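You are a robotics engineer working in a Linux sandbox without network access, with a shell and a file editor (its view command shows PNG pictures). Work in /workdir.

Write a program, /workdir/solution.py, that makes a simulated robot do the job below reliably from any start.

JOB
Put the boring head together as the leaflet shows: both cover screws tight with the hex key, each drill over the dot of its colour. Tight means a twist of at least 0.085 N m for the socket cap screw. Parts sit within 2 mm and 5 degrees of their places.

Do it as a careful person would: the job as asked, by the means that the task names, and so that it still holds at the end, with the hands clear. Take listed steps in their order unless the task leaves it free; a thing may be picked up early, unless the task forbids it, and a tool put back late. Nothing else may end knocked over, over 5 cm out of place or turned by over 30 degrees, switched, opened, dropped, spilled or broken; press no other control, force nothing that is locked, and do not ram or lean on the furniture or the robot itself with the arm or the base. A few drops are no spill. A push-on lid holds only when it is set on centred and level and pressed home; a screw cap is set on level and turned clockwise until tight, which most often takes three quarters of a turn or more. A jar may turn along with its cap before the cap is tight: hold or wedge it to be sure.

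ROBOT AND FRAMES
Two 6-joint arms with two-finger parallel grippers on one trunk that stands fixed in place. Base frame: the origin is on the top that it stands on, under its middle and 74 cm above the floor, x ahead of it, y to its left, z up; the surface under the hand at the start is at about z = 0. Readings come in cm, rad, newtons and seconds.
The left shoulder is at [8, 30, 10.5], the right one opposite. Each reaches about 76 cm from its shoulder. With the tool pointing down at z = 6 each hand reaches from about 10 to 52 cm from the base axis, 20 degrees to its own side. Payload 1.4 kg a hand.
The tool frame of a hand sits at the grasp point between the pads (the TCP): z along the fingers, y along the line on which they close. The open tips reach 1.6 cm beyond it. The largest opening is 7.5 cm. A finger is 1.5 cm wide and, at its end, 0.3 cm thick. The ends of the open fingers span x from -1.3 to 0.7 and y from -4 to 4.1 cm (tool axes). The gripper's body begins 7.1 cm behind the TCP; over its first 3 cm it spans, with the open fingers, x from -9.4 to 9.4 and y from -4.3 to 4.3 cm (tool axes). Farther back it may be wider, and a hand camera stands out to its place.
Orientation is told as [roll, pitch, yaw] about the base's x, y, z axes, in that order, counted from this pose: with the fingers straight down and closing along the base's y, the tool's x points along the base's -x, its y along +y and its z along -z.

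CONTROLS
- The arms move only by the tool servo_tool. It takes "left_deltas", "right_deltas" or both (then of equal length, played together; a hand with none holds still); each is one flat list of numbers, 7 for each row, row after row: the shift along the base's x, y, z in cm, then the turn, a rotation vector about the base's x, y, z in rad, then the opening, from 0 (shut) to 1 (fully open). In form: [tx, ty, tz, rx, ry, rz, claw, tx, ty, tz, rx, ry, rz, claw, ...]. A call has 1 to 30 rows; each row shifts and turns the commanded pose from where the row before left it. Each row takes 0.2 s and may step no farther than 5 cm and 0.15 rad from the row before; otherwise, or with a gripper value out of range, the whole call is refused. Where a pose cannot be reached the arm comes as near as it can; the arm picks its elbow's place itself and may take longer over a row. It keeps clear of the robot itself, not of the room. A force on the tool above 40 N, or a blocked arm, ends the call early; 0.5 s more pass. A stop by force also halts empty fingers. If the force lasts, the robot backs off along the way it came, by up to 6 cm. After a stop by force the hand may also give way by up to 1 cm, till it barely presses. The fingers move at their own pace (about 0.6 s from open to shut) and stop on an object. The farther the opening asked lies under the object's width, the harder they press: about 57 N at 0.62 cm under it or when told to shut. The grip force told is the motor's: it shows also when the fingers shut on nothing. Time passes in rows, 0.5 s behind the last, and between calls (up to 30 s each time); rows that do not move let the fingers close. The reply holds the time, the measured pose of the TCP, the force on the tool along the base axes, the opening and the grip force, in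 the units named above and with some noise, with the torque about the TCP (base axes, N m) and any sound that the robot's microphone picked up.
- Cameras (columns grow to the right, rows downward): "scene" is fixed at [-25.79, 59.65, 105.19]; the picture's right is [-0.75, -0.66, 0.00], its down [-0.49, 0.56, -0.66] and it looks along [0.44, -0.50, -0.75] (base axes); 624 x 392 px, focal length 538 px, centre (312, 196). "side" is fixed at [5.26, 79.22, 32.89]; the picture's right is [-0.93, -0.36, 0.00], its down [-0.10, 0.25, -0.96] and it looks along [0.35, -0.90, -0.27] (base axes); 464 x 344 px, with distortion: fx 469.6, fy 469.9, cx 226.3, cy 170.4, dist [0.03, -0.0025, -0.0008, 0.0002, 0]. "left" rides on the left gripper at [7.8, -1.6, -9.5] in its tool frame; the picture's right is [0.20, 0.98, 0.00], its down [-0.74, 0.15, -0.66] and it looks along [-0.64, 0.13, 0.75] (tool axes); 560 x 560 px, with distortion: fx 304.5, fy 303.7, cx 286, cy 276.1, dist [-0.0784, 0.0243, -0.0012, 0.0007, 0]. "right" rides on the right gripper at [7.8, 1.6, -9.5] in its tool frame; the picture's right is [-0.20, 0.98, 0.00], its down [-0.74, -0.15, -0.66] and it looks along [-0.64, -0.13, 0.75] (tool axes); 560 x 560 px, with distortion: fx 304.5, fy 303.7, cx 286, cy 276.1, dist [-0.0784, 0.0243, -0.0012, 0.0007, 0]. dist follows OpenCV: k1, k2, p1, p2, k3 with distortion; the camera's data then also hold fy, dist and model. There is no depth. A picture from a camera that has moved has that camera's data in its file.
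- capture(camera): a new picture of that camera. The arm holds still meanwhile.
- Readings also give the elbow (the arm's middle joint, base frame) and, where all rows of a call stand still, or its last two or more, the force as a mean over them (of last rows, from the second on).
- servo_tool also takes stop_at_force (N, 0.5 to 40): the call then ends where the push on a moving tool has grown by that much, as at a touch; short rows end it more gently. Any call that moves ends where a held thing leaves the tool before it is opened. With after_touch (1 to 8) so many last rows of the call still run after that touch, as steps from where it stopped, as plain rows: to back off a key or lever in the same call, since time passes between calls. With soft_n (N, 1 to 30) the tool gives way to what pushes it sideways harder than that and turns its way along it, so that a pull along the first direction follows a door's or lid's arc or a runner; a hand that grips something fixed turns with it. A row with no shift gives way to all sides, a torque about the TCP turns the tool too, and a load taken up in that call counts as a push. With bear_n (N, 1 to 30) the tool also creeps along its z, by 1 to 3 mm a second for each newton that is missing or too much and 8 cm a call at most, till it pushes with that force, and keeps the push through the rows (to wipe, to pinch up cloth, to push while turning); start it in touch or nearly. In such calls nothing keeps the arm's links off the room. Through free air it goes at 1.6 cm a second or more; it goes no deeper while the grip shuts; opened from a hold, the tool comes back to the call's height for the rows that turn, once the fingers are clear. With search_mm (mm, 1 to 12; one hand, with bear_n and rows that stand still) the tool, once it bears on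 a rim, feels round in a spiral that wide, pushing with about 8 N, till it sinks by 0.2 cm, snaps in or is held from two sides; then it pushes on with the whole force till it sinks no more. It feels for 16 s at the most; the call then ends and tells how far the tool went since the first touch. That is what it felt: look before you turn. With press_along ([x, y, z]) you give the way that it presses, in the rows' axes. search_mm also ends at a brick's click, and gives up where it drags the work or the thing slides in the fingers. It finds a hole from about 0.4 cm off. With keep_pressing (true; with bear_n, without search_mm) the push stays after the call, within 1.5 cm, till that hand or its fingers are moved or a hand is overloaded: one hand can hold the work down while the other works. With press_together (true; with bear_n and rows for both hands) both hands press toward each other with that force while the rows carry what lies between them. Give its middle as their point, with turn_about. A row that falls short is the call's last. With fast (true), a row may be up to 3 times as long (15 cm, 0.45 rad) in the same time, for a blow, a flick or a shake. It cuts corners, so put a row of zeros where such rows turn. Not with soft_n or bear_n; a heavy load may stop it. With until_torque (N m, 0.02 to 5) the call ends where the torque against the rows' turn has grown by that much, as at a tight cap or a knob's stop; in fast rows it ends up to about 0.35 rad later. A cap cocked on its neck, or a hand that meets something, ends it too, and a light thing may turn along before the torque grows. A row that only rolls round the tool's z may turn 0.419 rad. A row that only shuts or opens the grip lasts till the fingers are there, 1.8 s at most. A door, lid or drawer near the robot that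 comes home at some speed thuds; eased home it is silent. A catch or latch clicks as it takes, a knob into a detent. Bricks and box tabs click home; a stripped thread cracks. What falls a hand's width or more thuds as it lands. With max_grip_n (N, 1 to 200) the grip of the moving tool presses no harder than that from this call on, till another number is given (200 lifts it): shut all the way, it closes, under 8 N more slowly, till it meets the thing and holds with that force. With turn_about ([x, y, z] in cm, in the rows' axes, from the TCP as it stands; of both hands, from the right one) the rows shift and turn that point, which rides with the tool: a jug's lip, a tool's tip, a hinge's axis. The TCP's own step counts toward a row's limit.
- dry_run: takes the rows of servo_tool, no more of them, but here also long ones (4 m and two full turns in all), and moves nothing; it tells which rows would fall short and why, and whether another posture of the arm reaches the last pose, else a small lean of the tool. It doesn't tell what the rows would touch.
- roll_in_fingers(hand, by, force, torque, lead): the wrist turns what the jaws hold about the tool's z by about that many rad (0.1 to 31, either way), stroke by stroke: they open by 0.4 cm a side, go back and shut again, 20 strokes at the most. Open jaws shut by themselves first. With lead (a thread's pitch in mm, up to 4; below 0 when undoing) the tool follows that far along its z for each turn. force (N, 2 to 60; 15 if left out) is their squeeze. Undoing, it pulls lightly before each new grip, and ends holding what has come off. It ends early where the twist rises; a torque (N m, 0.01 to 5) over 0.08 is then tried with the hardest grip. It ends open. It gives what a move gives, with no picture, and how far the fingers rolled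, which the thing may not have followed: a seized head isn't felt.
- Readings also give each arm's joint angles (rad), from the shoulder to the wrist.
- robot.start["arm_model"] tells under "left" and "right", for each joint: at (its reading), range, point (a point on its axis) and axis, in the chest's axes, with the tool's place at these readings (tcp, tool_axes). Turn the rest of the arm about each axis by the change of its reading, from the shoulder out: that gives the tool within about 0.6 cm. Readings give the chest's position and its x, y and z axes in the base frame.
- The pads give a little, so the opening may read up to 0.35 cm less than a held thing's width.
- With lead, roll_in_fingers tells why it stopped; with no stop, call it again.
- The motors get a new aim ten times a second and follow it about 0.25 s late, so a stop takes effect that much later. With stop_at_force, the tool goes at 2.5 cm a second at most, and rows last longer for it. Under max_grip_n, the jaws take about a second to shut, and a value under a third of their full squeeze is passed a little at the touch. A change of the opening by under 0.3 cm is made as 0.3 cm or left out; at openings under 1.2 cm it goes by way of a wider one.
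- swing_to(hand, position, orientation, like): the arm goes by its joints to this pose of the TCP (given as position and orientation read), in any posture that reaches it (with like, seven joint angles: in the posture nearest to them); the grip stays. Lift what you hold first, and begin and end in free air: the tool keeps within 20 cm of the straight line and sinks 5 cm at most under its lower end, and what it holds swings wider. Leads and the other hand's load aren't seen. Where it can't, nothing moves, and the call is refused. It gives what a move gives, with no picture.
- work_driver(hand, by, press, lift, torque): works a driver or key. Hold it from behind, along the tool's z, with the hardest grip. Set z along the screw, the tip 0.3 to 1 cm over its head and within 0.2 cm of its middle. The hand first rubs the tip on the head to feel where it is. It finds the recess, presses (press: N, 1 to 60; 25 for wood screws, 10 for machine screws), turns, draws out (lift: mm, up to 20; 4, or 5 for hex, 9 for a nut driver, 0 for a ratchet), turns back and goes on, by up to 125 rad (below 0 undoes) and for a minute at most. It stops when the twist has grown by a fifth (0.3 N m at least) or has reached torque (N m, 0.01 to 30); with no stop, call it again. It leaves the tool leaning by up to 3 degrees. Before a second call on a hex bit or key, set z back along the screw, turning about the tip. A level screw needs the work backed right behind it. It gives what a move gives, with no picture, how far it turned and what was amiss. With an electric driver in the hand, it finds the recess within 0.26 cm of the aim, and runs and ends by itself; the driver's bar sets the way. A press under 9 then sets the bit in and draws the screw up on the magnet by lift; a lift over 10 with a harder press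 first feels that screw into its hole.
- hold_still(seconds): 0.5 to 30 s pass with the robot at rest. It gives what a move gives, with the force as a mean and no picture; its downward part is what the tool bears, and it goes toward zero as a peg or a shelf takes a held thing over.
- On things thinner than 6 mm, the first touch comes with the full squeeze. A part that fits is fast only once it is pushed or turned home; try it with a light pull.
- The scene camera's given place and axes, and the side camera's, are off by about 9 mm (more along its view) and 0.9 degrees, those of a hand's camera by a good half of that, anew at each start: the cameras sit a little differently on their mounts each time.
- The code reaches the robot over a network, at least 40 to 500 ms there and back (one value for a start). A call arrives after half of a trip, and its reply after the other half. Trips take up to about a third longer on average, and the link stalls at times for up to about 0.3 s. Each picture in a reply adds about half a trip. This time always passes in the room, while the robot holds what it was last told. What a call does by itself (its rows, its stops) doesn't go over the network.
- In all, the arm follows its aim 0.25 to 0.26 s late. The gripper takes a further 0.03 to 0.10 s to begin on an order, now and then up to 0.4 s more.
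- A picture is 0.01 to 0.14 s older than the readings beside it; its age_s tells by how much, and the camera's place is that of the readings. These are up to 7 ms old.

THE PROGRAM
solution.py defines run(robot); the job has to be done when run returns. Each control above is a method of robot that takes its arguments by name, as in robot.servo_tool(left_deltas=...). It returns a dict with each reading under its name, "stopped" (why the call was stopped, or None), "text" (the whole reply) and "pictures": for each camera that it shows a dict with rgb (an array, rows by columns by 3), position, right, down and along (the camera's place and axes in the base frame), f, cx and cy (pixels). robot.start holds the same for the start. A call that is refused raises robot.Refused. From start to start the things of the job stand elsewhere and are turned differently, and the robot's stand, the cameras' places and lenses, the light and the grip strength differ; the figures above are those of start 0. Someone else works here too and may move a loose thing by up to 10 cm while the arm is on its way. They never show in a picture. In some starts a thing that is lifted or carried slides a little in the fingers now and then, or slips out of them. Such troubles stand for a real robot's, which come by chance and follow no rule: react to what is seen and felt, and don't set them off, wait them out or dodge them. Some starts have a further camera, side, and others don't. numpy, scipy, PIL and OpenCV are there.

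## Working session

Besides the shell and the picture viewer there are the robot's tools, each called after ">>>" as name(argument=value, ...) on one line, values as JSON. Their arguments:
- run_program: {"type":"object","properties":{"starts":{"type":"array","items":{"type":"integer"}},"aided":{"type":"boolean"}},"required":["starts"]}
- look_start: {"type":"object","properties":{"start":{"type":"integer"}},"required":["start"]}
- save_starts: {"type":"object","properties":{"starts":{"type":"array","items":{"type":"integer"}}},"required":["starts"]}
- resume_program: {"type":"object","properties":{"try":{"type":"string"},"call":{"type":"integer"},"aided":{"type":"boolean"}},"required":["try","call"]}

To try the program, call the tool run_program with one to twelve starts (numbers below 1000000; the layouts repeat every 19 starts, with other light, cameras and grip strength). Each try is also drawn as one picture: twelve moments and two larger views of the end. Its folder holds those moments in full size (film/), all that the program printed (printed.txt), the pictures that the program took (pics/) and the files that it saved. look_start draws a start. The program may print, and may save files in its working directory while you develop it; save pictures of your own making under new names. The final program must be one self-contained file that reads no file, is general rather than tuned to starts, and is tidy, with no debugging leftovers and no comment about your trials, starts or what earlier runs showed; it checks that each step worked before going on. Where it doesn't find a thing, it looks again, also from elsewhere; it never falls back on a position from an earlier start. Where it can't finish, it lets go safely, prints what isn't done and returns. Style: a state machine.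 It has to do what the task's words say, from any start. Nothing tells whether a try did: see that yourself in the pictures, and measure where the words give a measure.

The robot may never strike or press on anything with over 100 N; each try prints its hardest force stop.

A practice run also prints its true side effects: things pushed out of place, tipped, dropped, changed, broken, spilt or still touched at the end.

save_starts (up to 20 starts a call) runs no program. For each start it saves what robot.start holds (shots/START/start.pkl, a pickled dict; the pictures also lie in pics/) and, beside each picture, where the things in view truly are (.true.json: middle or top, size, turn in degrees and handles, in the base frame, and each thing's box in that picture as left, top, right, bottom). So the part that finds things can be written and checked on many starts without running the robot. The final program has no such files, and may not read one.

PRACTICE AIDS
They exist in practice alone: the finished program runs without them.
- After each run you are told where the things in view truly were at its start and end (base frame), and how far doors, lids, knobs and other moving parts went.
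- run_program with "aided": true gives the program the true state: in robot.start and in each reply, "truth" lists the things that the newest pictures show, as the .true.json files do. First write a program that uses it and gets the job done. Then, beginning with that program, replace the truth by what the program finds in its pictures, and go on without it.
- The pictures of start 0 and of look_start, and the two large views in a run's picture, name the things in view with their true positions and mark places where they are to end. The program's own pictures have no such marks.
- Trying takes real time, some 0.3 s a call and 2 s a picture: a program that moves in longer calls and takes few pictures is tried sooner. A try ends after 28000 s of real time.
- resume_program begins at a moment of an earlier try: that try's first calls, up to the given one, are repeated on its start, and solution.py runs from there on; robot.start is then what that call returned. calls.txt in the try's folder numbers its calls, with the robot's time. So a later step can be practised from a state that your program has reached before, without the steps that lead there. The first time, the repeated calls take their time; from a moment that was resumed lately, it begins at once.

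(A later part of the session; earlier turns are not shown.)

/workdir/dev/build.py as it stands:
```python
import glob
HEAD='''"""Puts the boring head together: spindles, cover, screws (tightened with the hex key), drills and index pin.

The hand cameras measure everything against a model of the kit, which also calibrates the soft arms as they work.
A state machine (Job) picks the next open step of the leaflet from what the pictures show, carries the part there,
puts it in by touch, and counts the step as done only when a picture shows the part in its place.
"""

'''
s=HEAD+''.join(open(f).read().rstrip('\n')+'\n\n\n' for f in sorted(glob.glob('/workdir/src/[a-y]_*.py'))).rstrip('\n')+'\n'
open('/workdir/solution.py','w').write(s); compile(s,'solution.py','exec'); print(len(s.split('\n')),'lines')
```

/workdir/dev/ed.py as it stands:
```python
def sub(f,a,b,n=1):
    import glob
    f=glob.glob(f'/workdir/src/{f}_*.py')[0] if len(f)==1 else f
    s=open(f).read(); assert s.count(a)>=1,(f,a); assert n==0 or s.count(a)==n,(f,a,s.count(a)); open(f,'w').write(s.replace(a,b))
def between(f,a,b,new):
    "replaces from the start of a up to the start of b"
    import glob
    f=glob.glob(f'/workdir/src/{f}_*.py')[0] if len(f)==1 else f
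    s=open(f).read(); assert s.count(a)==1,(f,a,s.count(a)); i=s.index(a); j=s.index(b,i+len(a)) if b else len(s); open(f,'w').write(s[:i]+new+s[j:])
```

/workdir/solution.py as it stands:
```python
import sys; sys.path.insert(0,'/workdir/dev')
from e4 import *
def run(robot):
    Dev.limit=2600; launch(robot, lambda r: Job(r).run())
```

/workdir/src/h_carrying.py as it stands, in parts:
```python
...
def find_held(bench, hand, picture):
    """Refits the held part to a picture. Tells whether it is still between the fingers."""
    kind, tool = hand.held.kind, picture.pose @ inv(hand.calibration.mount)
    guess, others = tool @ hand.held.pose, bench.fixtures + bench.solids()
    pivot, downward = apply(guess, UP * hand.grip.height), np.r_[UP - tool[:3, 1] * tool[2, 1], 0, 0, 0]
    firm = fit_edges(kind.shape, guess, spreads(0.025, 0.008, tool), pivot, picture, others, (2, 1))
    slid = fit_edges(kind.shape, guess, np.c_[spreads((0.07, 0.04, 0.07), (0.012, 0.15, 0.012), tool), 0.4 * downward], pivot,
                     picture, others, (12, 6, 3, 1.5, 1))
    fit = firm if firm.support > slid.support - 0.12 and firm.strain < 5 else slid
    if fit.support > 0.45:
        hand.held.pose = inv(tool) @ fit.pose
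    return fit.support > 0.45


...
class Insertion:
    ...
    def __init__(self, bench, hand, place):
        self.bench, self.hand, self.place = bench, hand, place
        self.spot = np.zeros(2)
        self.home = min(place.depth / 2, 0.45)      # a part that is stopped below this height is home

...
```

```bash
cd /workdir/dev; cat > /tmp/a.py <<'EOF'
from ed import *
sub('h','fit = firm if firm.support > slid.support - 0.12 and firm.strain < 5 else slid','fit = firm if firm.support > slid.support - max(0.12, 5 / (slid.count + 10)) and firm.strain < 5 else slid')
sub('h','self.home = min(place.depth / 2, 0.45)      # a part','self.home = max(place.depth / 4, 0.45)      # a part')
EOF
PYTHONPATH=$PYTHONPATH:. python /tmp/a.py; sed -n 40,117p ../src/a_geometry.py; sed -n 55,134p ../src/b_arm.py; sed -n 1,214p ../src/c_vision.py
```

```text
def shift(x=0.0, y=0.0, z=0.0):
    T = rz(np.zeros(np.broadcast(x, y, z).shape))
    T[..., 0, 3], T[..., 1, 3], T[..., 2, 3] = x, y, z
    return T


def shift_by(vector):
    return shift(*np.moveaxis(np.asarray(vector, float), -1, 0))


def turn_by(vector):
    vector = np.array(vector, float)
    T = rz(np.zeros(vector.shape[:-1]))
    T[..., :3, :3] = Rotation.from_rotvec(vector.reshape(-1, 3)).as_matrix().reshape(vector.shape + (3,))
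    return T


def rotvec(T):
    return Rotation.from_matrix(T[..., :3, :3].reshape(-1, 3, 3)).as_rotvec().reshape(T.shape[:-2] + (3,))


def inv(T):
    return np.linalg.inv(T)


def apply(T, points):
    points = np.asarray(points, float)
    if points.ndim == 1:
        return T[..., :3, :3] @ points + T[..., :3, 3]
    return points @ np.swapaxes(T[..., :3, :3], -1, -2) + T[..., None, :3, 3]


def norm(v):
    return np.linalg.norm(v, axis=-1)


def unit(v):
    return v / (norm(v)[..., None] + 1e-12)


def angle(a, b):
    return np.arccos(np.clip((unit(a) * unit(b)).sum(-1), -1, 1))


def tilt_of(T):
    return float(angle(T[:3, 2], UP))


def heading_of(T):
    """The direction toward which the z axis of a pose is tilted."""
    return math.atan2(T[1, 2], T[0, 2])


def yaw_of(T):
    return math.atan2(T[1, 0], T[0, 0])


def turn_onto(a, b):
    """The smallest rotation that takes the direction a to the direction b."""
    return turn_by(unit(np.cross(a, b)) * angle(a, b))


def twisted(T, twist, pivot):
    """T shifted by twist[:3] and turned by twist[3:] about the point pivot."""
    return shift_by(pivot + twist[..., :3]) @ turn_by(twist[..., 3:]) @ shift_by(-pivot) @ T


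def difference(A, B):
    """The twist about the origin of the pose B that takes it to the pose A."""
    return np.concatenate([A[..., :3, 3] - B[..., :3, 3], rotvec(A @ inv(B))], -1)


def spreads(shifts, turns, frame=np.eye(4)):
    """Twists along and about the axes of a frame, as columns, each one standard deviation long."""
    return np.kron(np.eye(2), frame[:3, :3]) * np.r_[np.broadcast_to(shifts, 3), np.broadcast_to(turns, 3)]



class Calibration:
    """Where a tool truly is in the kit's frame for the joint angles read, learnt from the pictures of its camera."""

    BASE, TOOL, OFFSET, GAIN, SAG, PLAY = (slice(6 * k, 6 * k + 6) for k in range(6))
    SPREAD = np.r_[2.0, 2.0, 1.0, 0.02, 0.02, 0.03, [0.15] * 3, [0.01] * 3, 0.02, 0.03, 0.03, 0.05, 0.05, 0.05,
                   [0.012] * 6, [0.01] * 6, [0.002] * 6]
    MIDDLE = np.array([0.0, 0.5, 1.5, 0.9, 0.0, 0.0])
    UNEXPLAINED = 0.0012

    def __init__(self, shoulder, mount):
        self.shoulder, self.mount = shoulder, mount
        self.values, self.covariance = np.zeros(36), np.diag(self.SPREAD ** 2)
        self.sights = []
        self.last_joints, self.last_error = np.zeros(6), np.zeros(6)

    def joint_error(self, q, ways, values):
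        """Offsets, gains, bending under the arm's weight, and play, which goes by the ways the joints last moved."""
        upper, fore, pitch = np.moveaxis(np.cumsum(q[..., 1:4], -1), -1, 0)
        levers = np.stack([np.sin(upper), np.sin(fore - FOREARM_BEND), np.sin(pitch)], -1)
        sag = values[..., self.SAG] * levers[..., [0, 1, 2, 1, 2, 2]]
        bends = np.stack([0 * sag[..., 0], sag[..., :3].sum(-1), sag[..., 3:5].sum(-1), sag[..., 5]] + [0 * sag[..., 0]] * 2, -1)
        return values[..., self.OFFSET] + values[..., self.GAIN] * (q - self.MIDDLE) + bends + values[..., self.PLAY] * ways

    def local_error(self, q):
        return self.last_error * np.exp(-((q - self.last_joints) ** 2).sum(-1, keepdims=True) / 0.5 ** 2)

    def ends(self, values):
        base, tool = values[..., self.BASE], values[..., self.TOOL]
        return self.shoulder @ shift_by(base[..., :3]) @ turn_by(base[..., 3:]), shift_by(tool[..., :3]) @ turn_by(tool[..., 3:])

    def tool(self, q, ways=0.0):
        base, tip = self.ends(self.values)
        return base @ forward(q + self.joint_error(q, ways, self.values) + self.local_error(q)) @ tip

    def wrist(self, q):
        return self.ends(self.values)[0] @ wrist_frame(q + self.joint_error(q, 0.0, self.values))

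    def joints(self, T, ways=0.0):
        """The joint angles to be read with the tool at T."""
        base, tip = self.ends(self.values)
        q = true = inverse(inv(base) @ T @ inv(tip))
        for _ in range(3):
            q = true - self.joint_error(q, ways, self.values) - self.local_error(q)
        return q

    def cameras(self, q, ways):
        """The camera poses for rows of joint angles, and their Jacobians by the values."""
        values = (self.values + np.vstack([np.zeros(36), np.eye(36) * 1e-4]))[:, None]
        base, tip = self.ends(values)
        poses = base @ forward(q + self.joint_error(q, ways, values)) @ tip @ self.mount
        return poses[0], difference(poses[1:], poses[0]).transpose(1, 2, 0) / 1e-4

    def scatter(self, J):
        by_joints = J[..., self.OFFSET] * self.UNEXPLAINED
        return by_joints @ np.swapaxes(by_joints, -1, -2) + spreads(0.02, 0.0005) ** 2

    def uncertainty(self, q, ways):
        J = self.cameras(q[None], ways[None])[1][0]
        return J @ self.covariance @ J.T + self.scatter(J)

    def learn(self, q, ways, camera, covariance):
        self.sights.append((q, ways, camera, covariance))
        joints, ways, seen, noise = (np.array(column) for column in zip(*self.sights))
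        for _ in range(3 if len(self.sights) < 5 else 2):
            poses, J = self.cameras(joints, ways)
            gaps = difference(seen, poses)
            weights = inv(noise + self.scatter(J))
            if len(self.sights) >= 5:
                weights /= np.maximum(1, np.einsum("ni,nij,nj->n", gaps, weights, gaps) / 15)[:, None, None]
            weighted = np.swapaxes(J, 1, 2) @ weights
            self.covariance = inv((weighted @ J).sum(0) + np.diag(self.SPREAD ** -2))
            step = self.covariance @ (np.einsum("nij,nj->i", weighted, gaps) - self.values / self.SPREAD ** 2)
            self.values = self.values + step
        by_joints = J[-1][:, self.OFFSET]
        self.last_joints = q
        self.last_error = np.linalg.solve(by_joints.T @ inv(covariance) @ by_joints + np.eye(6) / 0.003 ** 2,
                                          by_joints.T @ inv(covariance) @ (gaps[-1] - J[-1] @ step))


# ---------------------------------------------------------------------------
# Vision: shapes of boxes and rods, fitted to the edges and colours of pictures
# ---------------------------------------------------------------------------

MAT, WOOD, GREEN, BRASS, RED, BLACK, STEEL, WHITE, HOLE, YELLOW, FINGER, BACKGROUND, DOT, UNKNOWN = range(14)

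# Mean and spread of log(red / blue), log greenness and log brightness, with the mat's tint taken out.
COLOURS = {
    MAT: ((-0.52, 0.00, 0.0), (0.11, 0.05, 0.45)),
    WOOD: ((0.46, 0.00, 0.4), (0.17, 0.06, 0.60)),
    GREEN: ((0.03, 0.28, 0.0), (0.16, 0.09, 0.70)),
    BRASS: ((1.10, 0.30, -0.1), (0.42, 0.17, 0.70)),
    RED: ((1.10, -0.65, -0.4), (0.45, 0.25, 0.60)),
    BLACK: ((-0.15, 0.00, -1.3), (0.33, 0.08, 0.36)),
    STEEL: ((-0.03, 0.00, -0.1), (0.20, 0.06, 0.75)),
    WHITE: ((0.02, 0.00, 0.4), (0.14, 0.06, 0.50)),
    HOLE: ((0.10, 0.00, -1.0), (0.40, 0.12, 0.80)),
    YELLOW: ((1.60, 0.65, 0.2), (0.50, 0.22, 0.50)),
    FINGER: ((0.08, 0.00, -0.8), (0.16, 0.06, 0.42)),
}
QUARTER_TURN = np.array([[0.0, 1.0], [-1.0, 0.0]])
BORDER = 30
FAR = 1e4
BACKDROP_SIZE = 50      # a solid larger than this is backdrop: its edges aren't used


class Picture:
    """A camera's picture without its distortion, with a likelihood map for each material."""

    def __init__(self, data, usual_tint=None):
        rows, cols = data["rgb"].shape[:2]
        self.f = float(data["f"])
        self.centre = np.array([data["cx"], data["cy"]], float) + BORDER
        given = np.array([[data["f"], 0, data["cx"]], [0, data.get("fy", data["f"]), data["cy"]], [0, 0, 1]], float)
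        plain = np.array([[self.f, 0, self.centre[0]], [0, self.f, self.centre[1]], [0, 0, 1]])
        size = (cols + 2 * BORDER, rows + 2 * BORDER)
        mx, my = cv2.initUndistortRectifyMap(given, np.array(data.get("dist", np.zeros(5)), float), None, plain, size, cv2.CV_32FC1)
        self.rgb = cv2.remap(data["rgb"].astype(np.float32), mx - 0.5, my - 0.5, cv2.INTER_CUBIC, borderMode=cv2.BORDER_REPLICATE).clip(0, 255)
        # How far each pixel sees: nothing outside the frame, and no farther than the fingers where they are in the way.
        self.sight = np.where((mx > 2) & (my > 2) & (mx < cols - 2) & (my < rows - 2), FAR, 0).astype(np.float32)
        axes = np.array([data["right"], data["down"], data["along"]]).T
        self.pose = shift_by(data["position"]) @ turn_by(rotvec(axes))
        self.trusted = False    # whether the pose is good enough to measure things by
        self.classify(usual_tint)

    def classify(self, usual_tint):
        """Takes the tint from the mat where enough of it shows, and rates every pixel for each material."""
        r, g, b = cv2.split(np.log(cv2.GaussianBlur(self.rgb, (0, 0), 0.7) + 12))
        colour = np.array([r - b, g - (r + b) / 2, (r + g + b) / 3])
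        coarse = colour[:, ::4, ::4][:, self.sight[::4, ::4] > 0]
        mat = coarse[:, (coarse[0] < -0.3) & (abs(coarse[1]) < 0.15) & (coarse[2] > 4.0)]
        if mat.shape[1] > (20 if usual_tint is None else 300):
            self.tint = np.median(mat, 1) - COLOURS[MAT][0]
        else:
            self.tint = np.array([0, 0, 4.8]) if usual_tint is None else usual_tint
        self.likelihood = np.full((UNKNOWN + 1,) + r.shape, 0.5, np.float32)
        for material, (mean, spread) in COLOURS.items():
            off = 1 + sum(np.square((c - float(m)) / s) for c, m, s in zip(colour, mean + self.tint, spread)) / 8
            self.likelihood[material] = 1 / (off * off * off)
        self.likelihood[BACKGROUND] = np.square(np.square(1 - self.likelihood[FINGER]))
        self.likelihood[DOT] = np.maximum(self.likelihood[RED], self.likelihood[BLACK])

    @property
    def eye(self):
        return self.pose[:3, 3]

    def project(self, points):
        local = apply(inv(self.pose), points)
        return local[..., :2] / np.maximum(local[..., 2:], 1e-3) * self.f + self.centre

    def rays(self, pixels):
        flat = (np.asarray(pixels, float) - self.centre) / self.f
        return unit(np.concatenate([flat, np.ones(flat.shape[:-1] + (1,))], -1)) @ self.pose[:3, :3].T

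    def on_plane(self, pixels, height):
        rays = self.rays(pixels)
        return self.eye + rays * ((height - self.eye[2]) / np.minimum(rays[..., 2], -1e-3))[..., None]

    def index(self, pixels):
        rows, cols = self.sight.shape
        return np.rint(pixels[..., 1].clip(0, rows - 1)).astype(int), np.rint(pixels[..., 0].clip(0, cols - 1)).astype(int)

    def shows(self, pixels, distance):
        return self.sight[self.index(pixels)] > distance

    def rate(self, pixels, materials):
        return self.likelihood[(materials,) + self.index(pixels)]


def box(x, y, z, material):
    ranges = np.array([x, y, z], float)
    return False, shift(*ranges.mean(1)), np.diff(ranges)[:, 0] / 2, material


def rod(radius, z0, z1, material):
    return True, shift(z=(z0 + z1) / 2), np.array([radius, radius, (z1 - z0) / 2]), material


def disc(radius, centre, material, facing=np.eye(4), layer=1):
    """A round mark or the mouth of a hole, lying on a face."""
    return True, shift(*centre) @ facing, np.array([radius, radius, 0.002 * layer]), material


def rounded_box(half, radius, material):
    """A box about the origin, with rods for its rounded edges."""
    solids, inner = [box(*[(0.3 * radius - h, h - 0.3 * radius) for h in half], material)], np.array(half) - radius
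    for axis, facing in enumerate((ry(math.pi / 2), rx(math.pi / 2), np.eye(4))):
        for signs in ((0, 1, 1), (0, 1, -1), (0, -1, 1), (0, -1, -1)):
            solids.append((True, shift_by(inner * np.roll(signs, axis)) @ facing, np.array([radius, radius, inner[axis]]), material))
    return solids


class Shape:
    """Boxes and rods in one frame: casts rays at them and lists points along their edges."""

    def __init__(self, solids):
        self.solids = solids
        self.round = np.array([s[0] for s in solids])
        self.frames = np.array([s[1] for s in solids])
        self.sizes = np.array([s[2] for s in solids])
        self.materials = np.array([s[3] for s in solids] + [UNKNOWN])

    def placed(self, T):
        return [(kind, T @ frame, size, material) for kind, frame, size, material in self.solids]

    def cast(self, origin, rays):
        """For each ray: the distance to the first solid, that solid (-1 for none) and its face."""
        R = self.frames[:, :3, :3]
        o = np.einsum("mi,mij->mj", origin - self.frames[:, :3, 3], R)[:, :, None].astype(np.float32)
        d = (R.transpose(0, 2, 1) @ rays.T).astype(np.float32)
        d[abs(d) < 1e-7] = 1e-7
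        half = self.sizes[:, :, None].astype(np.float32) / abs(d)
        enter, leave = -o / d - half, -o / d + half
        k = self.round
        a = d[k, 0] ** 2 + d[k, 1] ** 2
        middle = -(o[k, 0] * d[k, 0] + o[k, 1] * d[k, 1]) / a
        chord = (self.sizes[k, :1] ** 2 - (o[k, 0] + middle * d[k, 0]) ** 2 - (o[k, 1] + middle * d[k, 1]) ** 2) / a
        chord = np.sign(chord) * np.sqrt(abs(chord))
        enter[k, 0] = enter[k, 1] = middle - chord
        leave[k, 0] = leave[k, 1] = middle + chord
        first = enter.max(1)
        first[(first > leave.min(1)) | (first < 0)] = FAR
        solid, each = first.argmin(0), np.arange(len(rays))
        distance = first[solid, each]
        return distance, np.where(distance < FAR, solid, -1), enter[solid, :, each].argmax(1)

    def heights(self, places):
        """How high the solids reach over places, given by rows that begin with x and y."""
        eye = UP * FAR / 2
        rays = unit(np.c_[places[:, :2], np.zeros(len(places))] - eye)
        return (eye[2] + rays[:, 2] * self.cast(eye, rays)[0]).clip(0)

    def distance(self, points, limit):
        """How far points are from the nearest solid, up to a limit; below zero inside it."""
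        flat = points.reshape(-1, 3)
        nearest = np.full(len(flat), float(limit))
        x, y, z = np.ascontiguousarray(flat.T)
        for is_round, frame, size, _ in self.solids:
            if size.min() < 0.02:
                continue
            centre, reach = frame[:3, 3], abs(frame[:3, :3]) @ size + limit
            near = np.flatnonzero(abs(y - centre[1]) < reach[1])
            near = near[(abs(x[near] - centre[0]) < reach[0]) & (abs(z[near] - centre[2]) < reach[2])]
            if len(near):
                local = abs((flat[near] - centre) @ frame[:3, :3])
                if is_round:
                    local = np.c_[np.hypot(local[:, 0], local[:, 1]), local[:, 2]]
                beyond = local - size[-local.shape[1]:]
                nearest[near] = np.minimum(nearest[near], norm(np.maximum(beyond, 0)) + np.minimum(beyond.max(1), 0))
        return nearest.reshape(points.shape[:-1])

    @cached_property
    def fixed_edges(self):
        """Rows of a point on an edge, in units of its solid's size, the edge's tangent and the solid's number."""
        rows = []
        for k, (is_round, _, size, _) in enumerate(self.solids):
            if is_round:
                a = np.linspace(0, 2 * math.pi, int(np.clip(size[0] * 45, 16, 60)), endpoint=False)
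                for end in (1, -1)[: 1 + (size[2] > 0.02)]:
                    rows.append(np.c_[np.cos(a), np.sin(a), a * 0 + end, -np.sin(a), np.cos(a), a * 0, a * 0 + k])
            elif size.max() < BACKDROP_SIZE:
                for axis in range(3):
                    count = int(min(size[axis] * 2 / 0.3, 90))
                    for u, v in ((1, 1), (1, -1), (-1, 1), (-1, -1)) * (count > 0):
                        row = np.zeros((count, 7))
                        row[:, axis] = (np.arange(count) + 0.5) * 2 / count - 1
                        row[:, (axis + 1) % 3], row[:, (axis + 2) % 3], row[:, 3 + axis], row[:, 6] = u, v, 1, k
                        rows.append(row)
        return np.vstack(rows)

    @cached_property
    def outline(self):
        return self.place_rows(self.fixed_edges)[0]

    def place_rows(self, rows):
        k = rows[:, 6].astype(int)
        R = self.frames[k, :3, :3]
        return np.einsum("nij,nj->ni", R, rows[:, :3] * self.sizes[k]) + self.frames[k, :3, 3], np.einsum("nij,nj->ni", R, rows[:, 3:6])

    def edges(self, eye):
        """Points on the edges and on the rods' outlines as seen from eye, with their tangents."""
        rows = [self.fixed_edges]
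        for k in np.flatnonzero(self.round & (self.sizes[:, 2] > 0.1)):
            x, y, _ = apply(inv(self.frames[k]), eye)
            if math.hypot(x, y) > self.sizes[k, 0]:
                count = max(2, int(self.sizes[k, 2] * 2 / 0.09))
                z = (np.arange(count) + 0.5) * 2 / count - 1
                for side in (-1, 1):
                    a = math.atan2(y, x) + side * math.acos(self.sizes[k, 0] / math.hypot(x, y))
                    rows.append(np.c_[z * 0 + math.cos(a), z * 0 + math.sin(a), z, z * 0, z * 0, z * 0 + 1, z * 0 + k])
        return self.place_rows(np.vstack(rows))

    @cached_property
    def skin(self):
```

```bash
cd /workdir; cp -r src old/src_034; python dev/build.py; python -m pyflakes solution.py 2>&1 | head
```

```text
2432 lines
python3.13: No module named pyflakes
```

>>> run_program(starts=[88,90,92,93,95,96,98,99,100])

```text
start 88: the program ran to its end; ended at 1790 s after 1419 calls; force stops 0; side effects: none; picture: runs/034_start88/film.png
truly, at the start (base frame, cm): geared spindle middle [49.2, 34.7, 3.5], turned 76.0 degrees; red dowel drill middle [39.5, -18.0, 4.1], turned -90.0 degrees; geared spindle middle [49.3, 23.9, 3.5], turned 173.0 degrees; black dowel drill middle [39.5, -22.4, 4.1], turned -90.0 degrees; geared spindle middle [39.5, 23.6, 3.7], turned -90.0 degrees; red dowel drill middle [34.5, -26.8, 4.1], turned -90.0 degrees; geared spindle middle [25.8, 31.3, 3.5], turned 40.0 degrees; black dowel drill middle [34.5, -18.0, 4.1], turned -90.0 degrees; geared spindle middle [23.8, 19.7, 3.5], turned -98.0 degrees; red dowel drill middle [39.5, -26.8, 4.1], turned -90.0 degrees; geared spindle middle [22.5, 7.4, 3.5], turned -11.0 degrees; black dowel drill middle [34.5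, -22.4, 4.1], turned -90.0 degrees; gear cover plate middle [48.3, 5.0, 2.2], turned -89.0 degrees; brass index pin middle [44.2, -19.2, 3.4], turned -141.0 degrees; socket cap screw middle [31.2, 16.6, 1.3], turned 160.0 degrees; socket cap screw middle [28.2, 16.1, 1.3], turned -107.0 degrees
truly, at the end (base frame, cm): geared spindle middle [38.1, 13.0, 4.7], turned -2.0 degrees; red dowel drill middle [38.1, 13.0, 8.2], turned -63.0 degrees; geared spindle middle [37.9, 6.6, 4.7], turned 105.0 degrees; black dowel drill middle [37.9, 3.4, 8.2], turned -51.0 degrees; geared spindle middle [37.8, 0.2, 4.7], turned -155.0 degrees; red dowel drill middle [37.8, 0.2, 8.2], turned -55.0 degrees; geared spindle middle [38.0, 9.8, 4.7], turned -95.0 degrees; black dowel drill middle [38.0, 9.8, 8.2], turned -65.0 degrees; geared spindle middle [37.9, 3.4, 4.7], turned -113.0 degrees; red dowel drill middle [37.9, 6.6, 8.2], turned -41.0 degrees; geared spindle middle [37.8, -3.0, 4.7], turned -11.0 degrees; black dowel drill middle [37.8, -3.0, 8.2], turned -60.0 degrees; gear cover plate middle [37.9, 5.0, 4.5], turned -91.0 degrees; brass index pin middle [37.7, -9.4, 4.8], turned -103.0 degrees; socket cap screw middle [38.1, 16.2, 4.5], turned -39.0 degrees; socket cap screw middle [37.7, -6.2, 4.5], turned -51.0 degrees
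Setback: the screw is not as it was.
Setback: the key does not drive the screw home.
The boring head is put together.

start 90: the program ran to its end; ended at 1452 s after 1052 calls; force stops 0; side effects: none; picture: runs/034_start90/film.png
truly, at the start (base frame, cm): geared spindle middle [47.9, 29.6, 3.5], turned -93.0 degrees; red dowel drill middle [39.5, -18.0, 4.1], turned -90.0 degrees; geared spindle middle [48.2, 36.2, 3.5], turned -43.0 degrees; black dowel drill middle [39.5, -22.4, 4.1], turned -90.0 degrees; geared spindle middle [44.5, 21.5, 3.5], turned -13.0 degrees; red dowel drill middle [34.5, -26.8, 4.1], turned -90.0 degrees; geared spindle middle [40.3, 43.0, 3.5], turned 121.0 degrees; black dowel drill middle [34.5, -18.0, 4.1], turned -90.0 degrees; geared spindle middle [27.1, 17.5, 3.5], turned 77.0 degrees; red dowel drill middle [39.5, -26.8, 4.1], turned -90.0 degrees; geared spindle middle [29.1, 26.7, 3.5], turned 89.0 degrees; black dowel drill middle [34.5, -22.4, 4.1], turned -90.0 degrees; gear cover plate middle [48.3, 5.0, 2.2], turned -89.0 degrees; brass index pin middle [26.4, -30.2, 3.4], turned -66.0 degrees; socket cap screw middle [24.5, 23.5, 1.3], turned 177.0 degrees; socket cap screw middle [30.0, -17.2, 1.3], turned 148.0 degrees
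truly, at the end (base frame, cm): geared spindle middle [37.6, 6.6, 4.7], turned -164.0 degrees; red dowel drill middle [37.6, 13.0, 8.2], turned -48.0 degrees; geared spindle middle [37.6, 9.8, 4.7], turned -126.0 degrees; black dowel drill middle [37.5, 3.4, 8.2], turned -55.0 degrees; geared spindle middle [37.6, 0.2, 4.7], turned -81.0 degrees; red dowel drill middle [37.5, 0.2, 8.2], turned -50.0 degrees; geared spindle middle [37.6, 13.0, 4.7], turned 11.0 degrees; black dowel drill middle [37.6, 9.8, 8.2], turned -49.0 degrees; geared spindle middle [37.5, -3.0, 4.7], turned 62.0 degrees; red dowel drill middle [37.6, 6.6, 8.2], turned -49.0 degrees; geared spindle middle [37.6, 3.4, 4.7], turned 7.0 degrees; black dowel drill middle [37.5, -3.0, 8.2], turned -55.0 degrees; gear cover plate middle [37.6, 5.0, 4.5], turned -90.0 degrees; brass index pin middle [37.5, -9.4, 4.8], turned -158.0 degrees; socket cap screw middle [37.6, -6.2, 4.5], turned -53.0 degrees; socket cap screw middle [37.6, 16.2, 4.5], turned -116.0 degrees
Setback: the screw is not as it was.
The boring head is put together.

start 92: the program ran to its end; ended at 1991 s after 1437 calls; force stops 0; side effects: none; picture: runs/034_start92/film.png
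truly, at the start (base frame, cm): geared spindle middle [44.1, 24.9, 3.5], turned 92.0 degrees; red dowel drill middle [39.5, -28.0, 4.1], turned -90.0 degrees; geared spindle middle [51.5, 21.1, 3.5], turned 99.0 degrees; black dowel drill middle [39.5, -32.4, 4.1], turned -90.0 degrees; geared spindle middle [43.1, 13.2, 3.5], turned 145.0 degrees; red dowel drill middle [34.5, -36.8, 4.1], turned -90.0 degrees; geared spindle middle [24.5, 7.5, 3.5], turned 129.0 degrees; black dowel drill middle [34.5, -28.0, 4.1], turned -90.0 degrees; geared spindle middle [24.3, 17.5, 3.5], turned 97.0 degrees; red dowel drill middle [39.5, -36.8, 4.1], turned -90.0 degrees; geared spindle middle [35.9, 33.1, 3.5], turned 74.0 degrees; black dowel drill middle [34.5, -32.4, 4.1], turned -90.0 degrees; gear cover plate middle [48.3, -5.0, 2.2], turned -89.0 degrees; brass index pin middle [42.4, -36.2, 3.4], turned 25.0 degrees; socket cap screw middle [24.3, -2.7, 1.3], turned 128.0 degrees; socket cap screw middle [30.4, -26.4, 1.3], turned -124.0 degrees
truly, at the end (base frame, cm): geared spindle middle [37.8, -0.2, 4.7], turned 32.0 degrees; red dowel drill middle [37.8, 3.0, 8.2], turned -79.0 degrees; geared spindle middle [37.8, -3.4, 4.7], turned 42.0 degrees; black dowel drill middle [37.8, -6.6, 8.2], turned -58.0 degrees; geared spindle middle [37.8, -9.8, 4.7], turned 101.0 degrees; red dowel drill middle [37.8, -9.7, 8.2], turned -43.0 degrees; geared spindle middle [37.8, -13.0, 4.7], turned 100.0 degrees; black dowel drill middle [37.8, -0.2, 8.2], turned -16.0 degrees; geared spindle middle [37.8, -6.6, 4.7], turned 110.0 degrees; red dowel drill middle [37.8, -3.4, 8.2], turned -34.0 degrees; geared spindle middle [37.8, 3.0, 4.7], turned -2.0 degrees;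 black dowel drill middle [37.8, -13.0, 8.2], turned -49.0 degrees; gear cover plate middle [37.8, -5.0, 4.5], turned -90.0 degrees; brass index pin middle [37.8, -19.4, 4.8], turned -26.0 degrees; socket cap screw middle [37.8, -16.2, 4.5], turned -20.0 degrees; socket cap screw middle [37.9, 6.2, 4.5], turned -52.0 degrees
Setback: the screw is not as it was.
Setback: the key is not as it should be in the left hand.
Setback: the key slipped out of the left hand.
Setback: the key is not as it was.
Setback: the key is not as it should be in the right hand.
Setback: the key is not as it should be in the right hand.
Setback: the key is not as it should be in the right hand.
Setback: the key is not as it should be in the right hand.
Setback: there is no way to grip the key.
Setback: there is no way to grip the key.
Setback: the key is not as it was.
Setback: there is no way to grip the key.
Setback: there is no way to grip the key.
Setback: there is no way to grip the key.
Setback: there is no way to grip the key.
Not done: put the key back into its block.

start 93: the program ran to its end; ended at 1283 s after 980 calls; force stops 0; side effects: none; picture: runs/034_start93/film.png
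truly, at the start (base frame, cm): geared spindle middle [39.5, 36.0, 3.7], turned -90.0 degrees; red dowel drill middle [39.5, -18.0, 4.1], turned -90.0 degrees; geared spindle middle [49.3, 32.6, 3.5], turned -28.0 degrees; black dowel drill middle [39.5, -22.4, 4.1], turned -90.0 degrees; geared spindle middle [51.3, 27.0, 3.5], turned 108.0 degrees; red dowel drill middle [34.5, -26.8, 4.1], turned -90.0 degrees; geared spindle middle [31.3, 43.4, 3.5], turned -62.0 degrees; black dowel drill middle [34.5, -18.0, 4.1], turned -90.0 degrees; geared spindle middle [41.2, 42.0, 3.5], turned -131.0 degrees; red dowel drill middle [39.5, -26.8, 4.1], turned -90.0 degrees; geared spindle middle [22.7, 29.8, 3.5], turned -105.0 degrees; black dowel drill middle [34.5, -22.4, 4.1], turned -90.0 degrees; gear cover plate middle [48.3, 5.0, 2.2], turned -89.0 degrees; brass index pin middle [21.9, -19.2, 3.4], turned 44.0 degrees; yellow t-handle hex key middle [48.0, -22.0, 5.6], turned -90.0 degrees; boring head housing middle [37.5, 3.5, 2.5], turned -90.0 degrees
truly, at the end (base frame, cm): geared spindle middle [37.7, 6.6, 4.7], turned 160.0 degrees; red dowel drill middle [37.7, 13.0, 8.2], turned -44.0 degrees; geared spindle middle [37.6, 3.4, 4.7], turned -100.0 degrees; black dowel drill middle [37.6, 3.4, 8.2], turned -55.0 degrees; geared spindle middle [37.6, -3.0, 4.7], turned 63.0 degrees; red dowel drill middle [37.6, 0.2, 8.2], turned -55.0 degrees; geared spindle middle [37.7, 13.0, 4.7], turned -174.0 degrees; black dowel drill middle [37.7, 9.8, 8.2], turned -62.0 degrees; geared spindle middle [37.7, 9.8, 4.7], turned 125.0 degrees; red dowel drill middle [37.7, 6.6, 8.2], turned -48.0 degrees; geared spindle middle [37.6, 0.2, 4.7], turned -145.0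 degrees; black dowel drill middle [37.6, -3.0, 8.2], turned -56.0 degrees; gear cover plate middle [37.7, 5.0, 4.5], turned -90.0 degrees; brass index pin middle [37.6, -9.4, 4.8], turned -16.0 degrees; socket cap screw middle [37.7, 16.2, 4.5], turned -45.0 degrees; socket cap screw middle [37.6, -6.2, 4.5], turned -33.0 degrees
Setback: the screw is not as it was.
Setback: the fingers closed to 0.00 cm on the screw.
Setback: the screw is not as it was.
The boring head is put together.

start 95: the program ran to its end; ended at 1363 s after 981 calls; force stops 0; side effects: none; picture: runs/034_start95/film.png
truly, at the start (base frame, cm): geared spindle middle [51.9, 11.1, 3.5], turned -155.0 degrees; red dowel drill middle [39.5, -28.0, 4.1], turned -90.0 degrees; geared spindle middle [46.7, 23.7, 3.5], turned -168.0 degrees; black dowel drill middle [39.5, -32.4, 4.1], turned -90.0 degrees; geared spindle middle [47.9, 18.1, 3.5], turned -51.0 degrees; red dowel drill middle [34.5, -36.8, 4.1], turned -90.0 degrees; geared spindle middle [23.7, 18.8, 3.5], turned -110.0 degrees; black dowel drill middle [34.5, -28.0, 4.1], turned -90.0 degrees; geared spindle middle [30.9, 34.1, 2.6], turned 104.0 degrees; red dowel drill middle [39.5, -36.8, 4.1], turned -90.0 degrees; geared spindle middle [28.8, 4.0, 3.5], turned -7.0 degrees; black dowel drill middle [34.5, -32.4, 4.1], turned -90.0 degrees; gear cover plate middle [48.3, -5.0, 2.2], turned -89.0 degrees; brass index pin middle [51.3, -33.5, 3.4], turned 82.0 degrees; socket cap screw middle [21.0, 2.7, 0.9], turned -176.0 degrees; socket cap screw middle [28.1, -28.8, 1.3], turned -110.0 degrees
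truly, at the end (base frame, cm): geared spindle middle [37.6, -9.8, 4.7], turned 166.0 degrees; red dowel drill middle [37.6, 3.0, 8.2], turned -49.0 degrees; geared spindle middle [37.6, -0.2, 4.7], turned 120.0 degrees; black dowel drill middle [37.6, -6.6, 8.2], turned -45.0 degrees; geared spindle middle [37.6, -6.6, 4.7], turned -93.0 degrees; red dowel drill middle [37.6, -9.7, 8.2], turned -40.0 degrees; geared spindle middle [37.6, -3.4, 4.7], turned 172.0 degrees; black dowel drill middle [37.6, -0.2, 8.2], turned -54.0 degrees; geared spindle middle [37.6, 3.0, 4.7], turned 11.0 degrees; red dowel drill middle [37.6, -3.3, 8.2], turned -30.0 degrees; geared spindle middle [37.6, -13.0, 4.7], turned -34.0 degrees; black dowel drill middle [37.5, -13.0, 8.2], turned -55.0 degrees; gear cover plate middle [37.6, -5.0, 4.5], turned -90.0 degrees; brass index pin middle [37.6, -19.4, 4.8], turned 96.0 degrees; socket cap screw middle [37.6, -16.2, 4.5], turned -26.0 degrees; socket cap screw middle [37.6, 6.2, 4.5], turned -34.0 degrees
Setback: the spindle is not as it was.
The boring head is put together.

start 96: the program ran to its end; ended at 1340 s after 1008 calls; force stops 0; side effects: none; picture: runs/034_start96/film.png
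truly, at the start (base frame, cm): geared spindle middle [49.2, 26.2, 3.5], turned 23.0 degrees; red dowel drill middle [39.5, -18.0, 4.1], turned -90.0 degrees; geared spindle middle [49.0, 34.8, 3.5], turned -94.0 degrees; black dowel drill middle [39.5, -22.4, 4.1], turned -90.0 degrees; geared spindle middle [43.6, 32.2, 3.5], turned 45.0 degrees; red dowel drill middle [34.5, -26.8, 4.1], turned -90.0 degrees; geared spindle middle [25.4, 25.1, 3.5], turned -30.0 degrees; black dowel drill middle [34.5, -18.0, 4.1], turned -90.0 degrees; geared spindle middle [41.2, 40.4, 3.5], turned -74.0 degrees; red dowel drill middle [39.5, -26.8, 4.1], turned -90.0 degrees; geared spindle middle [21.7, 1.5, 3.5], turned 57.0 degrees; black dowel drill middle [34.5, -22.4, 4.1], turned -90.0 degrees; gear cover plate middle [48.3, 5.0, 2.2], turned -89.0 degrees; brass index pin middle [51.0, -18.6, 3.4], turned -84.0 degrees; socket cap screw middle [32.9, -12.8, 1.3], turned 125.0 degrees; yellow t-handle hex key middle [48.0, -22.0, 5.6], turned -90.0 degrees
truly, at the end (base frame, cm): geared spindle middle [37.7, 3.4, 4.7], turned -43.0 degrees; red dowel drill middle [37.8, 13.0, 8.2], turned -56.0 degrees; geared spindle middle [37.8, 9.8, 4.7], turned 172.0 degrees; black dowel drill middle [37.7, 3.4, 8.2], turned -65.0 degrees; geared spindle middle [37.7, 6.6, 4.7], turned -52.0 degrees; red dowel drill middle [37.6, 0.2, 8.2], turned -70.0 degrees; geared spindle middle [37.7, 0.2, 4.7], turned -128.0 degrees; black dowel drill middle [37.8, 9.8, 8.2], turned -59.0 degrees; geared spindle middle [37.8, 13.0, 4.7], turned 177.0 degrees; red dowel drill middle [37.7, 6.6, 8.2], turned -63.0 degrees; geared spindle middle [37.6, -3.0, 4.7], turned 39.0 degrees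; black dowel drill middle [37.6, -3.0, 8.2], turned -67.0 degrees; gear cover plate middle [37.7, 5.0, 4.5], turned -91.0 degrees; brass index pin middle [37.6, -9.4, 4.8], turned -53.0 degrees; socket cap screw middle [37.6, -6.2, 4.5], turned -61.0 degrees; socket cap screw middle [37.9, 16.2, 4.5], turned -48.0 degrees
The boring head is put together.

start 98: the program ran to its end; ended at 1640 s after 1209 calls; force stops 0; side effects: none; picture: runs/034_start98/film.png
truly, at the start (base frame, cm): geared spindle middle [40.6, 22.2, 3.5], turned -77.0 degrees; red dowel drill middle [34.5, -18.0, 4.1], turned -90.0 degrees; geared spindle middle [44.8, 36.0, 3.5], turned -28.0 degrees; black dowel drill middle [34.5, -22.4, 4.1], turned -90.0 degrees; geared spindle middle [39.9, 29.7, 3.5], turned -78.0 degrees; red dowel drill middle [29.5, -26.8, 4.1], turned -90.0 degrees; geared spindle middle [21.6, 14.2, 3.5], turned 78.0 degrees; black dowel drill middle [29.5, -18.0, 4.1], turned -90.0 degrees; geared spindle middle [18.2, 21.3, 3.5], turned 65.0 degrees; red dowel drill middle [34.5, -26.8, 4.1], turned -90.0 degrees; geared spindle middle [16.6, 32.3, 3.5], turned 171.0 degrees; black dowel drill middle [29.5, -22.4, 4.1], turned -90.0 degrees; gear cover plate middle [43.3, 5.0, 2.2], turned -89.0 degrees; brass index pin middle [17.6, 13.8, 3.4], turned 12.0 degrees; socket cap screw middle [18.6, 1.0, 1.3], turned -141.0 degrees; socket cap screw middle [19.7, 3.8, 1.3], turned 54.0 degrees
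truly, at the end (base frame, cm): geared spindle middle [33.0, 12.9, 4.7], turned 66.0 degrees; red dowel drill middle [33.0, 12.9, 8.2], turned -58.0 degrees; geared spindle middle [32.9, 9.7, 4.7], turned -128.0 degrees; black dowel drill middle [32.9, 3.3, 8.2], turned -57.0 degrees; geared spindle middle [32.9, 3.3, 4.7], turned -163.0 degrees; red dowel drill middle [32.8, 0.1, 8.2], turned -65.0 degrees; geared spindle middle [32.7, -3.1, 4.7], turned 51.0 degrees; black dowel drill middle [32.9, 9.7, 8.2], turned -55.0 degrees; geared spindle middle [32.8, 0.1, 4.7], turned -156.0 degrees; red dowel drill middle [32.9, 6.5, 8.2], turned -29.0 degrees; geared spindle middle [32.9, 6.5, 4.7], turned -169.0 degrees; black dowel drill middle [32.7, -3.1, 8.2], turned -77.0 degrees; gear cover plate middle [32.9, 4.9, 4.5], turned -91.0 degrees; brass index pin middle [32.6, -9.5, 4.8], turned -17.0 degrees; socket cap screw middle [33.0, 16.1, 4.5], turned -66.0 degrees; socket cap screw middle [32.7, -6.3, 4.5], turned 117.0 degrees
Setback: the spindle is not as it was.
Setback: the screw is not as it was.
The boring head is put together.

start 99: the program ran to its end; ended at 1128 s after 823 calls; force stops 0; side effects: none; picture: runs/034_start99/film.png
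truly, at the start (base frame, cm): geared spindle middle [46.0, 6.4, 3.5], turned 138.0 degrees; red dowel drill middle [34.5, -33.0, 4.1], turned -90.0 degrees; geared spindle middle [38.8, 6.1, 3.5], turned -88.0 degrees; black dowel drill middle [34.5, -37.4, 4.1], turned -90.0 degrees; geared spindle middle [44.8, 20.7, 3.5], turned -167.0 degrees; red dowel drill middle [29.5, -41.8, 4.1], turned -90.0 degrees; geared spindle middle [17.5, 3.9, 3.5], turned -92.0 degrees; black dowel drill middle [29.5, -33.0, 4.1], turned -90.0 degrees; geared spindle middle [17.5, -8.0, 3.5], turned -64.0 degrees; red dowel drill middle [34.5, -41.8, 4.1], turned -90.0 degrees; geared spindle middle [26.2, 24.8, 3.5], turned -92.0 degrees; black dowel drill middle [29.5, -37.4, 4.1], turned -90.0 degrees; gear cover plate middle [43.3, -10.0, 2.2], turned -89.0 degrees; brass index pin middle [30.5, -29.2, 3.4], turned -68.0 degrees; socket cap screw middle [23.9, 13.5, 1.3], turned 133.0 degrees; socket cap screw middle [25.7, -4.0, 1.3], turned -70.0 degrees
truly, at the end (base frame, cm): geared spindle middle [32.7, -8.5, 4.7], turned 78.0 degrees; red dowel drill middle [32.7, -2.1, 8.2], turned -35.0 degrees; geared spindle middle [32.7, -14.9, 4.7], turned -69.0 degrees; black dowel drill middle [32.7, -11.7, 8.2], turned -41.0 degrees; geared spindle middle [32.7, -5.3, 4.7], turned 124.0 degrees; red dowel drill middle [32.7, -14.9, 8.2], turned -43.0 degrees; geared spindle middle [32.7, -11.7, 4.7], turned -117.0 degrees; black dowel drill middle [32.7, -5.3, 8.2], turned -53.0 degrees; geared spindle middle [32.7, -18.1, 4.7], turned -106.0 degrees; red dowel drill middle [32.7, -8.5, 8.2], turned -35.0 degrees; geared spindle middle [32.7, -2.1, 4.7], turned 173.0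 degrees; black dowel drill middle [32.7, -18.0, 8.2], turned -44.0 degrees; gear cover plate middle [32.7, -10.1, 4.5], turned -90.0 degrees; brass index pin middle [32.7, -24.5, 4.8], turned -139.0 degrees; socket cap screw middle [32.8, 1.1, 4.5], turned -91.0 degrees; socket cap screw middle [32.7, -21.3, 4.5], turned -80.0 degrees
The boring head is put together.

start 100: the program ran to its end; ended at 1537 s after 1008 calls; force stops 0; side effects: none; picture: runs/034_start100/film.png
truly, at the start (base frame, cm): geared spindle middle [44.1, 31.1, 3.5], turned -156.0 degrees; red dowel drill middle [39.5, -23.0, 4.1], turned -90.0 degrees; geared spindle middle [51.6, 27.8, 3.5], turned -2.0 degrees; black dowel drill middle [39.5, -27.4, 4.1], turned -90.0 degrees; geared spindle middle [51.7, 19.6, 3.5], turned 179.0 degrees; red dowel drill middle [34.5, -31.8, 4.1], turned -90.0 degrees; geared spindle middle [23.7, 18.2, 3.5], turned 54.0 degrees; black dowel drill middle [34.5, -23.0, 4.1], turned -90.0 degrees; geared spindle middle [27.4, 26.3, 3.5], turned -143.0 degrees; red dowel drill middle [39.5, -31.8, 4.1], turned -90.0 degrees; geared spindle middle [30.3, -12.0, 3.5], turned 171.0 degrees; black dowel drill middle [34.5, -27.4, 4.1], turned -90.0 degrees; gear cover plate middle [48.3, 0.0, 2.2], turned -89.0 degrees; brass index pin middle [31.4, -17.6, 3.4], turned -171.0 degrees; socket cap screw middle [27.4, -1.7, 1.3], turned -145.0 degrees; socket cap screw middle [34.8, -19.0, 1.3], turned -131.0 degrees
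truly, at the end (base frame, cm): geared spindle middle [37.9, 4.8, 4.7], turned 121.0 degrees; red dowel drill middle [37.9, 8.0, 8.2], turned -61.0 degrees; geared spindle middle [37.9, 8.0, 4.7], turned -125.0 degrees; black dowel drill middle [37.8, -1.6, 8.2], turned -44.0 degrees; geared spindle middle [37.8, -1.6, 4.7], turned 105.0 degrees; red dowel drill middle [37.8, -4.8, 8.2], turned -52.0 degrees; geared spindle middle [37.8, -4.8, 4.7], turned -14.0 degrees; black dowel drill middle [37.9, 4.8, 8.2], turned -61.0 degrees; geared spindle middle [37.9, 1.6, 4.7], turned 116.0 degrees; red dowel drill middle [37.9, 1.6, 8.2], turned -40.0 degrees; geared spindle middle [37.8, -8.0, 4.7], turned 161.0 degrees; black dowel drill middle [37.8, -8.0, 8.2], turned -71.0 degrees; gear cover plate middle [37.9, 0.0, 4.5], turned -90.0 degrees; brass index pin middle [37.8, -14.4, 4.8], turned 173.0 degrees; socket cap screw middle [37.8, -11.2, 4.5], turned 14.0 degrees; socket cap screw middle [37.9, 11.2, 4.5], turned -77.0 degrees
Setback: the spindle is not as it was.
Setback: the screw is not as it was.
The boring head is put together.
```

```bash
cd /workdir/runs/034_start92; ls; ls pics | wc -l; ls pics | sed -n '1,6p'; head -c 900 calls.txt; echo; cat printed.txt; grep -n -i "left the tool\|slid\|thud" calls.txt | cut -c1-250 | head
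```

```text
calls.txt
film
film.png
pics
printed.txt
solution.py
684
000_left.json
000_left.png
000_right.json
000_right.png
000_scene.json
000_scene.png
1 1.4 s servo_tool
2 2.3 s servo_tool
3 5.4 s servo_tool
4 6.8 s servo_tool
5 6.9 s capture
6 9.1 s servo_tool
7 11.3 s servo_tool
8 11.4 s capture
9 13.7 s servo_tool
10 18.6 s servo_tool
11 21.9 s servo_tool
12 22.0 s capture
13 23.8 s servo_tool
14 26.9 s servo_tool
15 29.0 s servo_tool
16 29.1 s capture
17 30.4 s servo_tool
18 32.7 s servo_tool
19 32.8 s capture
20 34.3 s servo_tool
21 37.6 s servo_tool
22 40.5 s servo_tool
23 40.6 s capture
24 41.8 s servo_tool
25 43.7 s servo_tool
26 43.7 s capture
27 45.0 s servo_tool
28 48.7 s servo_tool
29 52.6 s servo_tool
30 52.7 s capture
31 53.8 s servo_tool
32 55.9 s servo_tool
33 56.0 s capture
34 57.3 s servo_tool
35 58.6 s servo_tool
36 59.8 s servo_tool
37 59.8 s capture
38 61.0 s servo_tool
39 63.9 s servo_tool
40 63.9 s capture
41 65.2 s servo_tool
42 67.4 s servo_tool
43 67.5 s capture
44 68.8 s servo_tool
45 72.5 s servo_tool
46 76.
Setback: the screw is not as it was.
Setback: the key is not as it should be in the left hand.
Setback: the key slipped out of the left hand.
Setback: the key is not as it was.
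Setback: the key is not as it should be in the right hand.
Setback: the key is not as it should be in the right hand.
Setback: the key is not as it should be in the right hand.
Setback: the key is not as it should be in the right hand.
Setback: there is no way to grip the key.
Setback: there is no way to grip the key.
Setback: the key is not as it was.
Setback: there is no way to grip the key.
Setback: there is no way to grip the key.
Setback: there is no way to grip the key.
Setback: there is no way to grip the key.
Not done: put the key back into its block.
```

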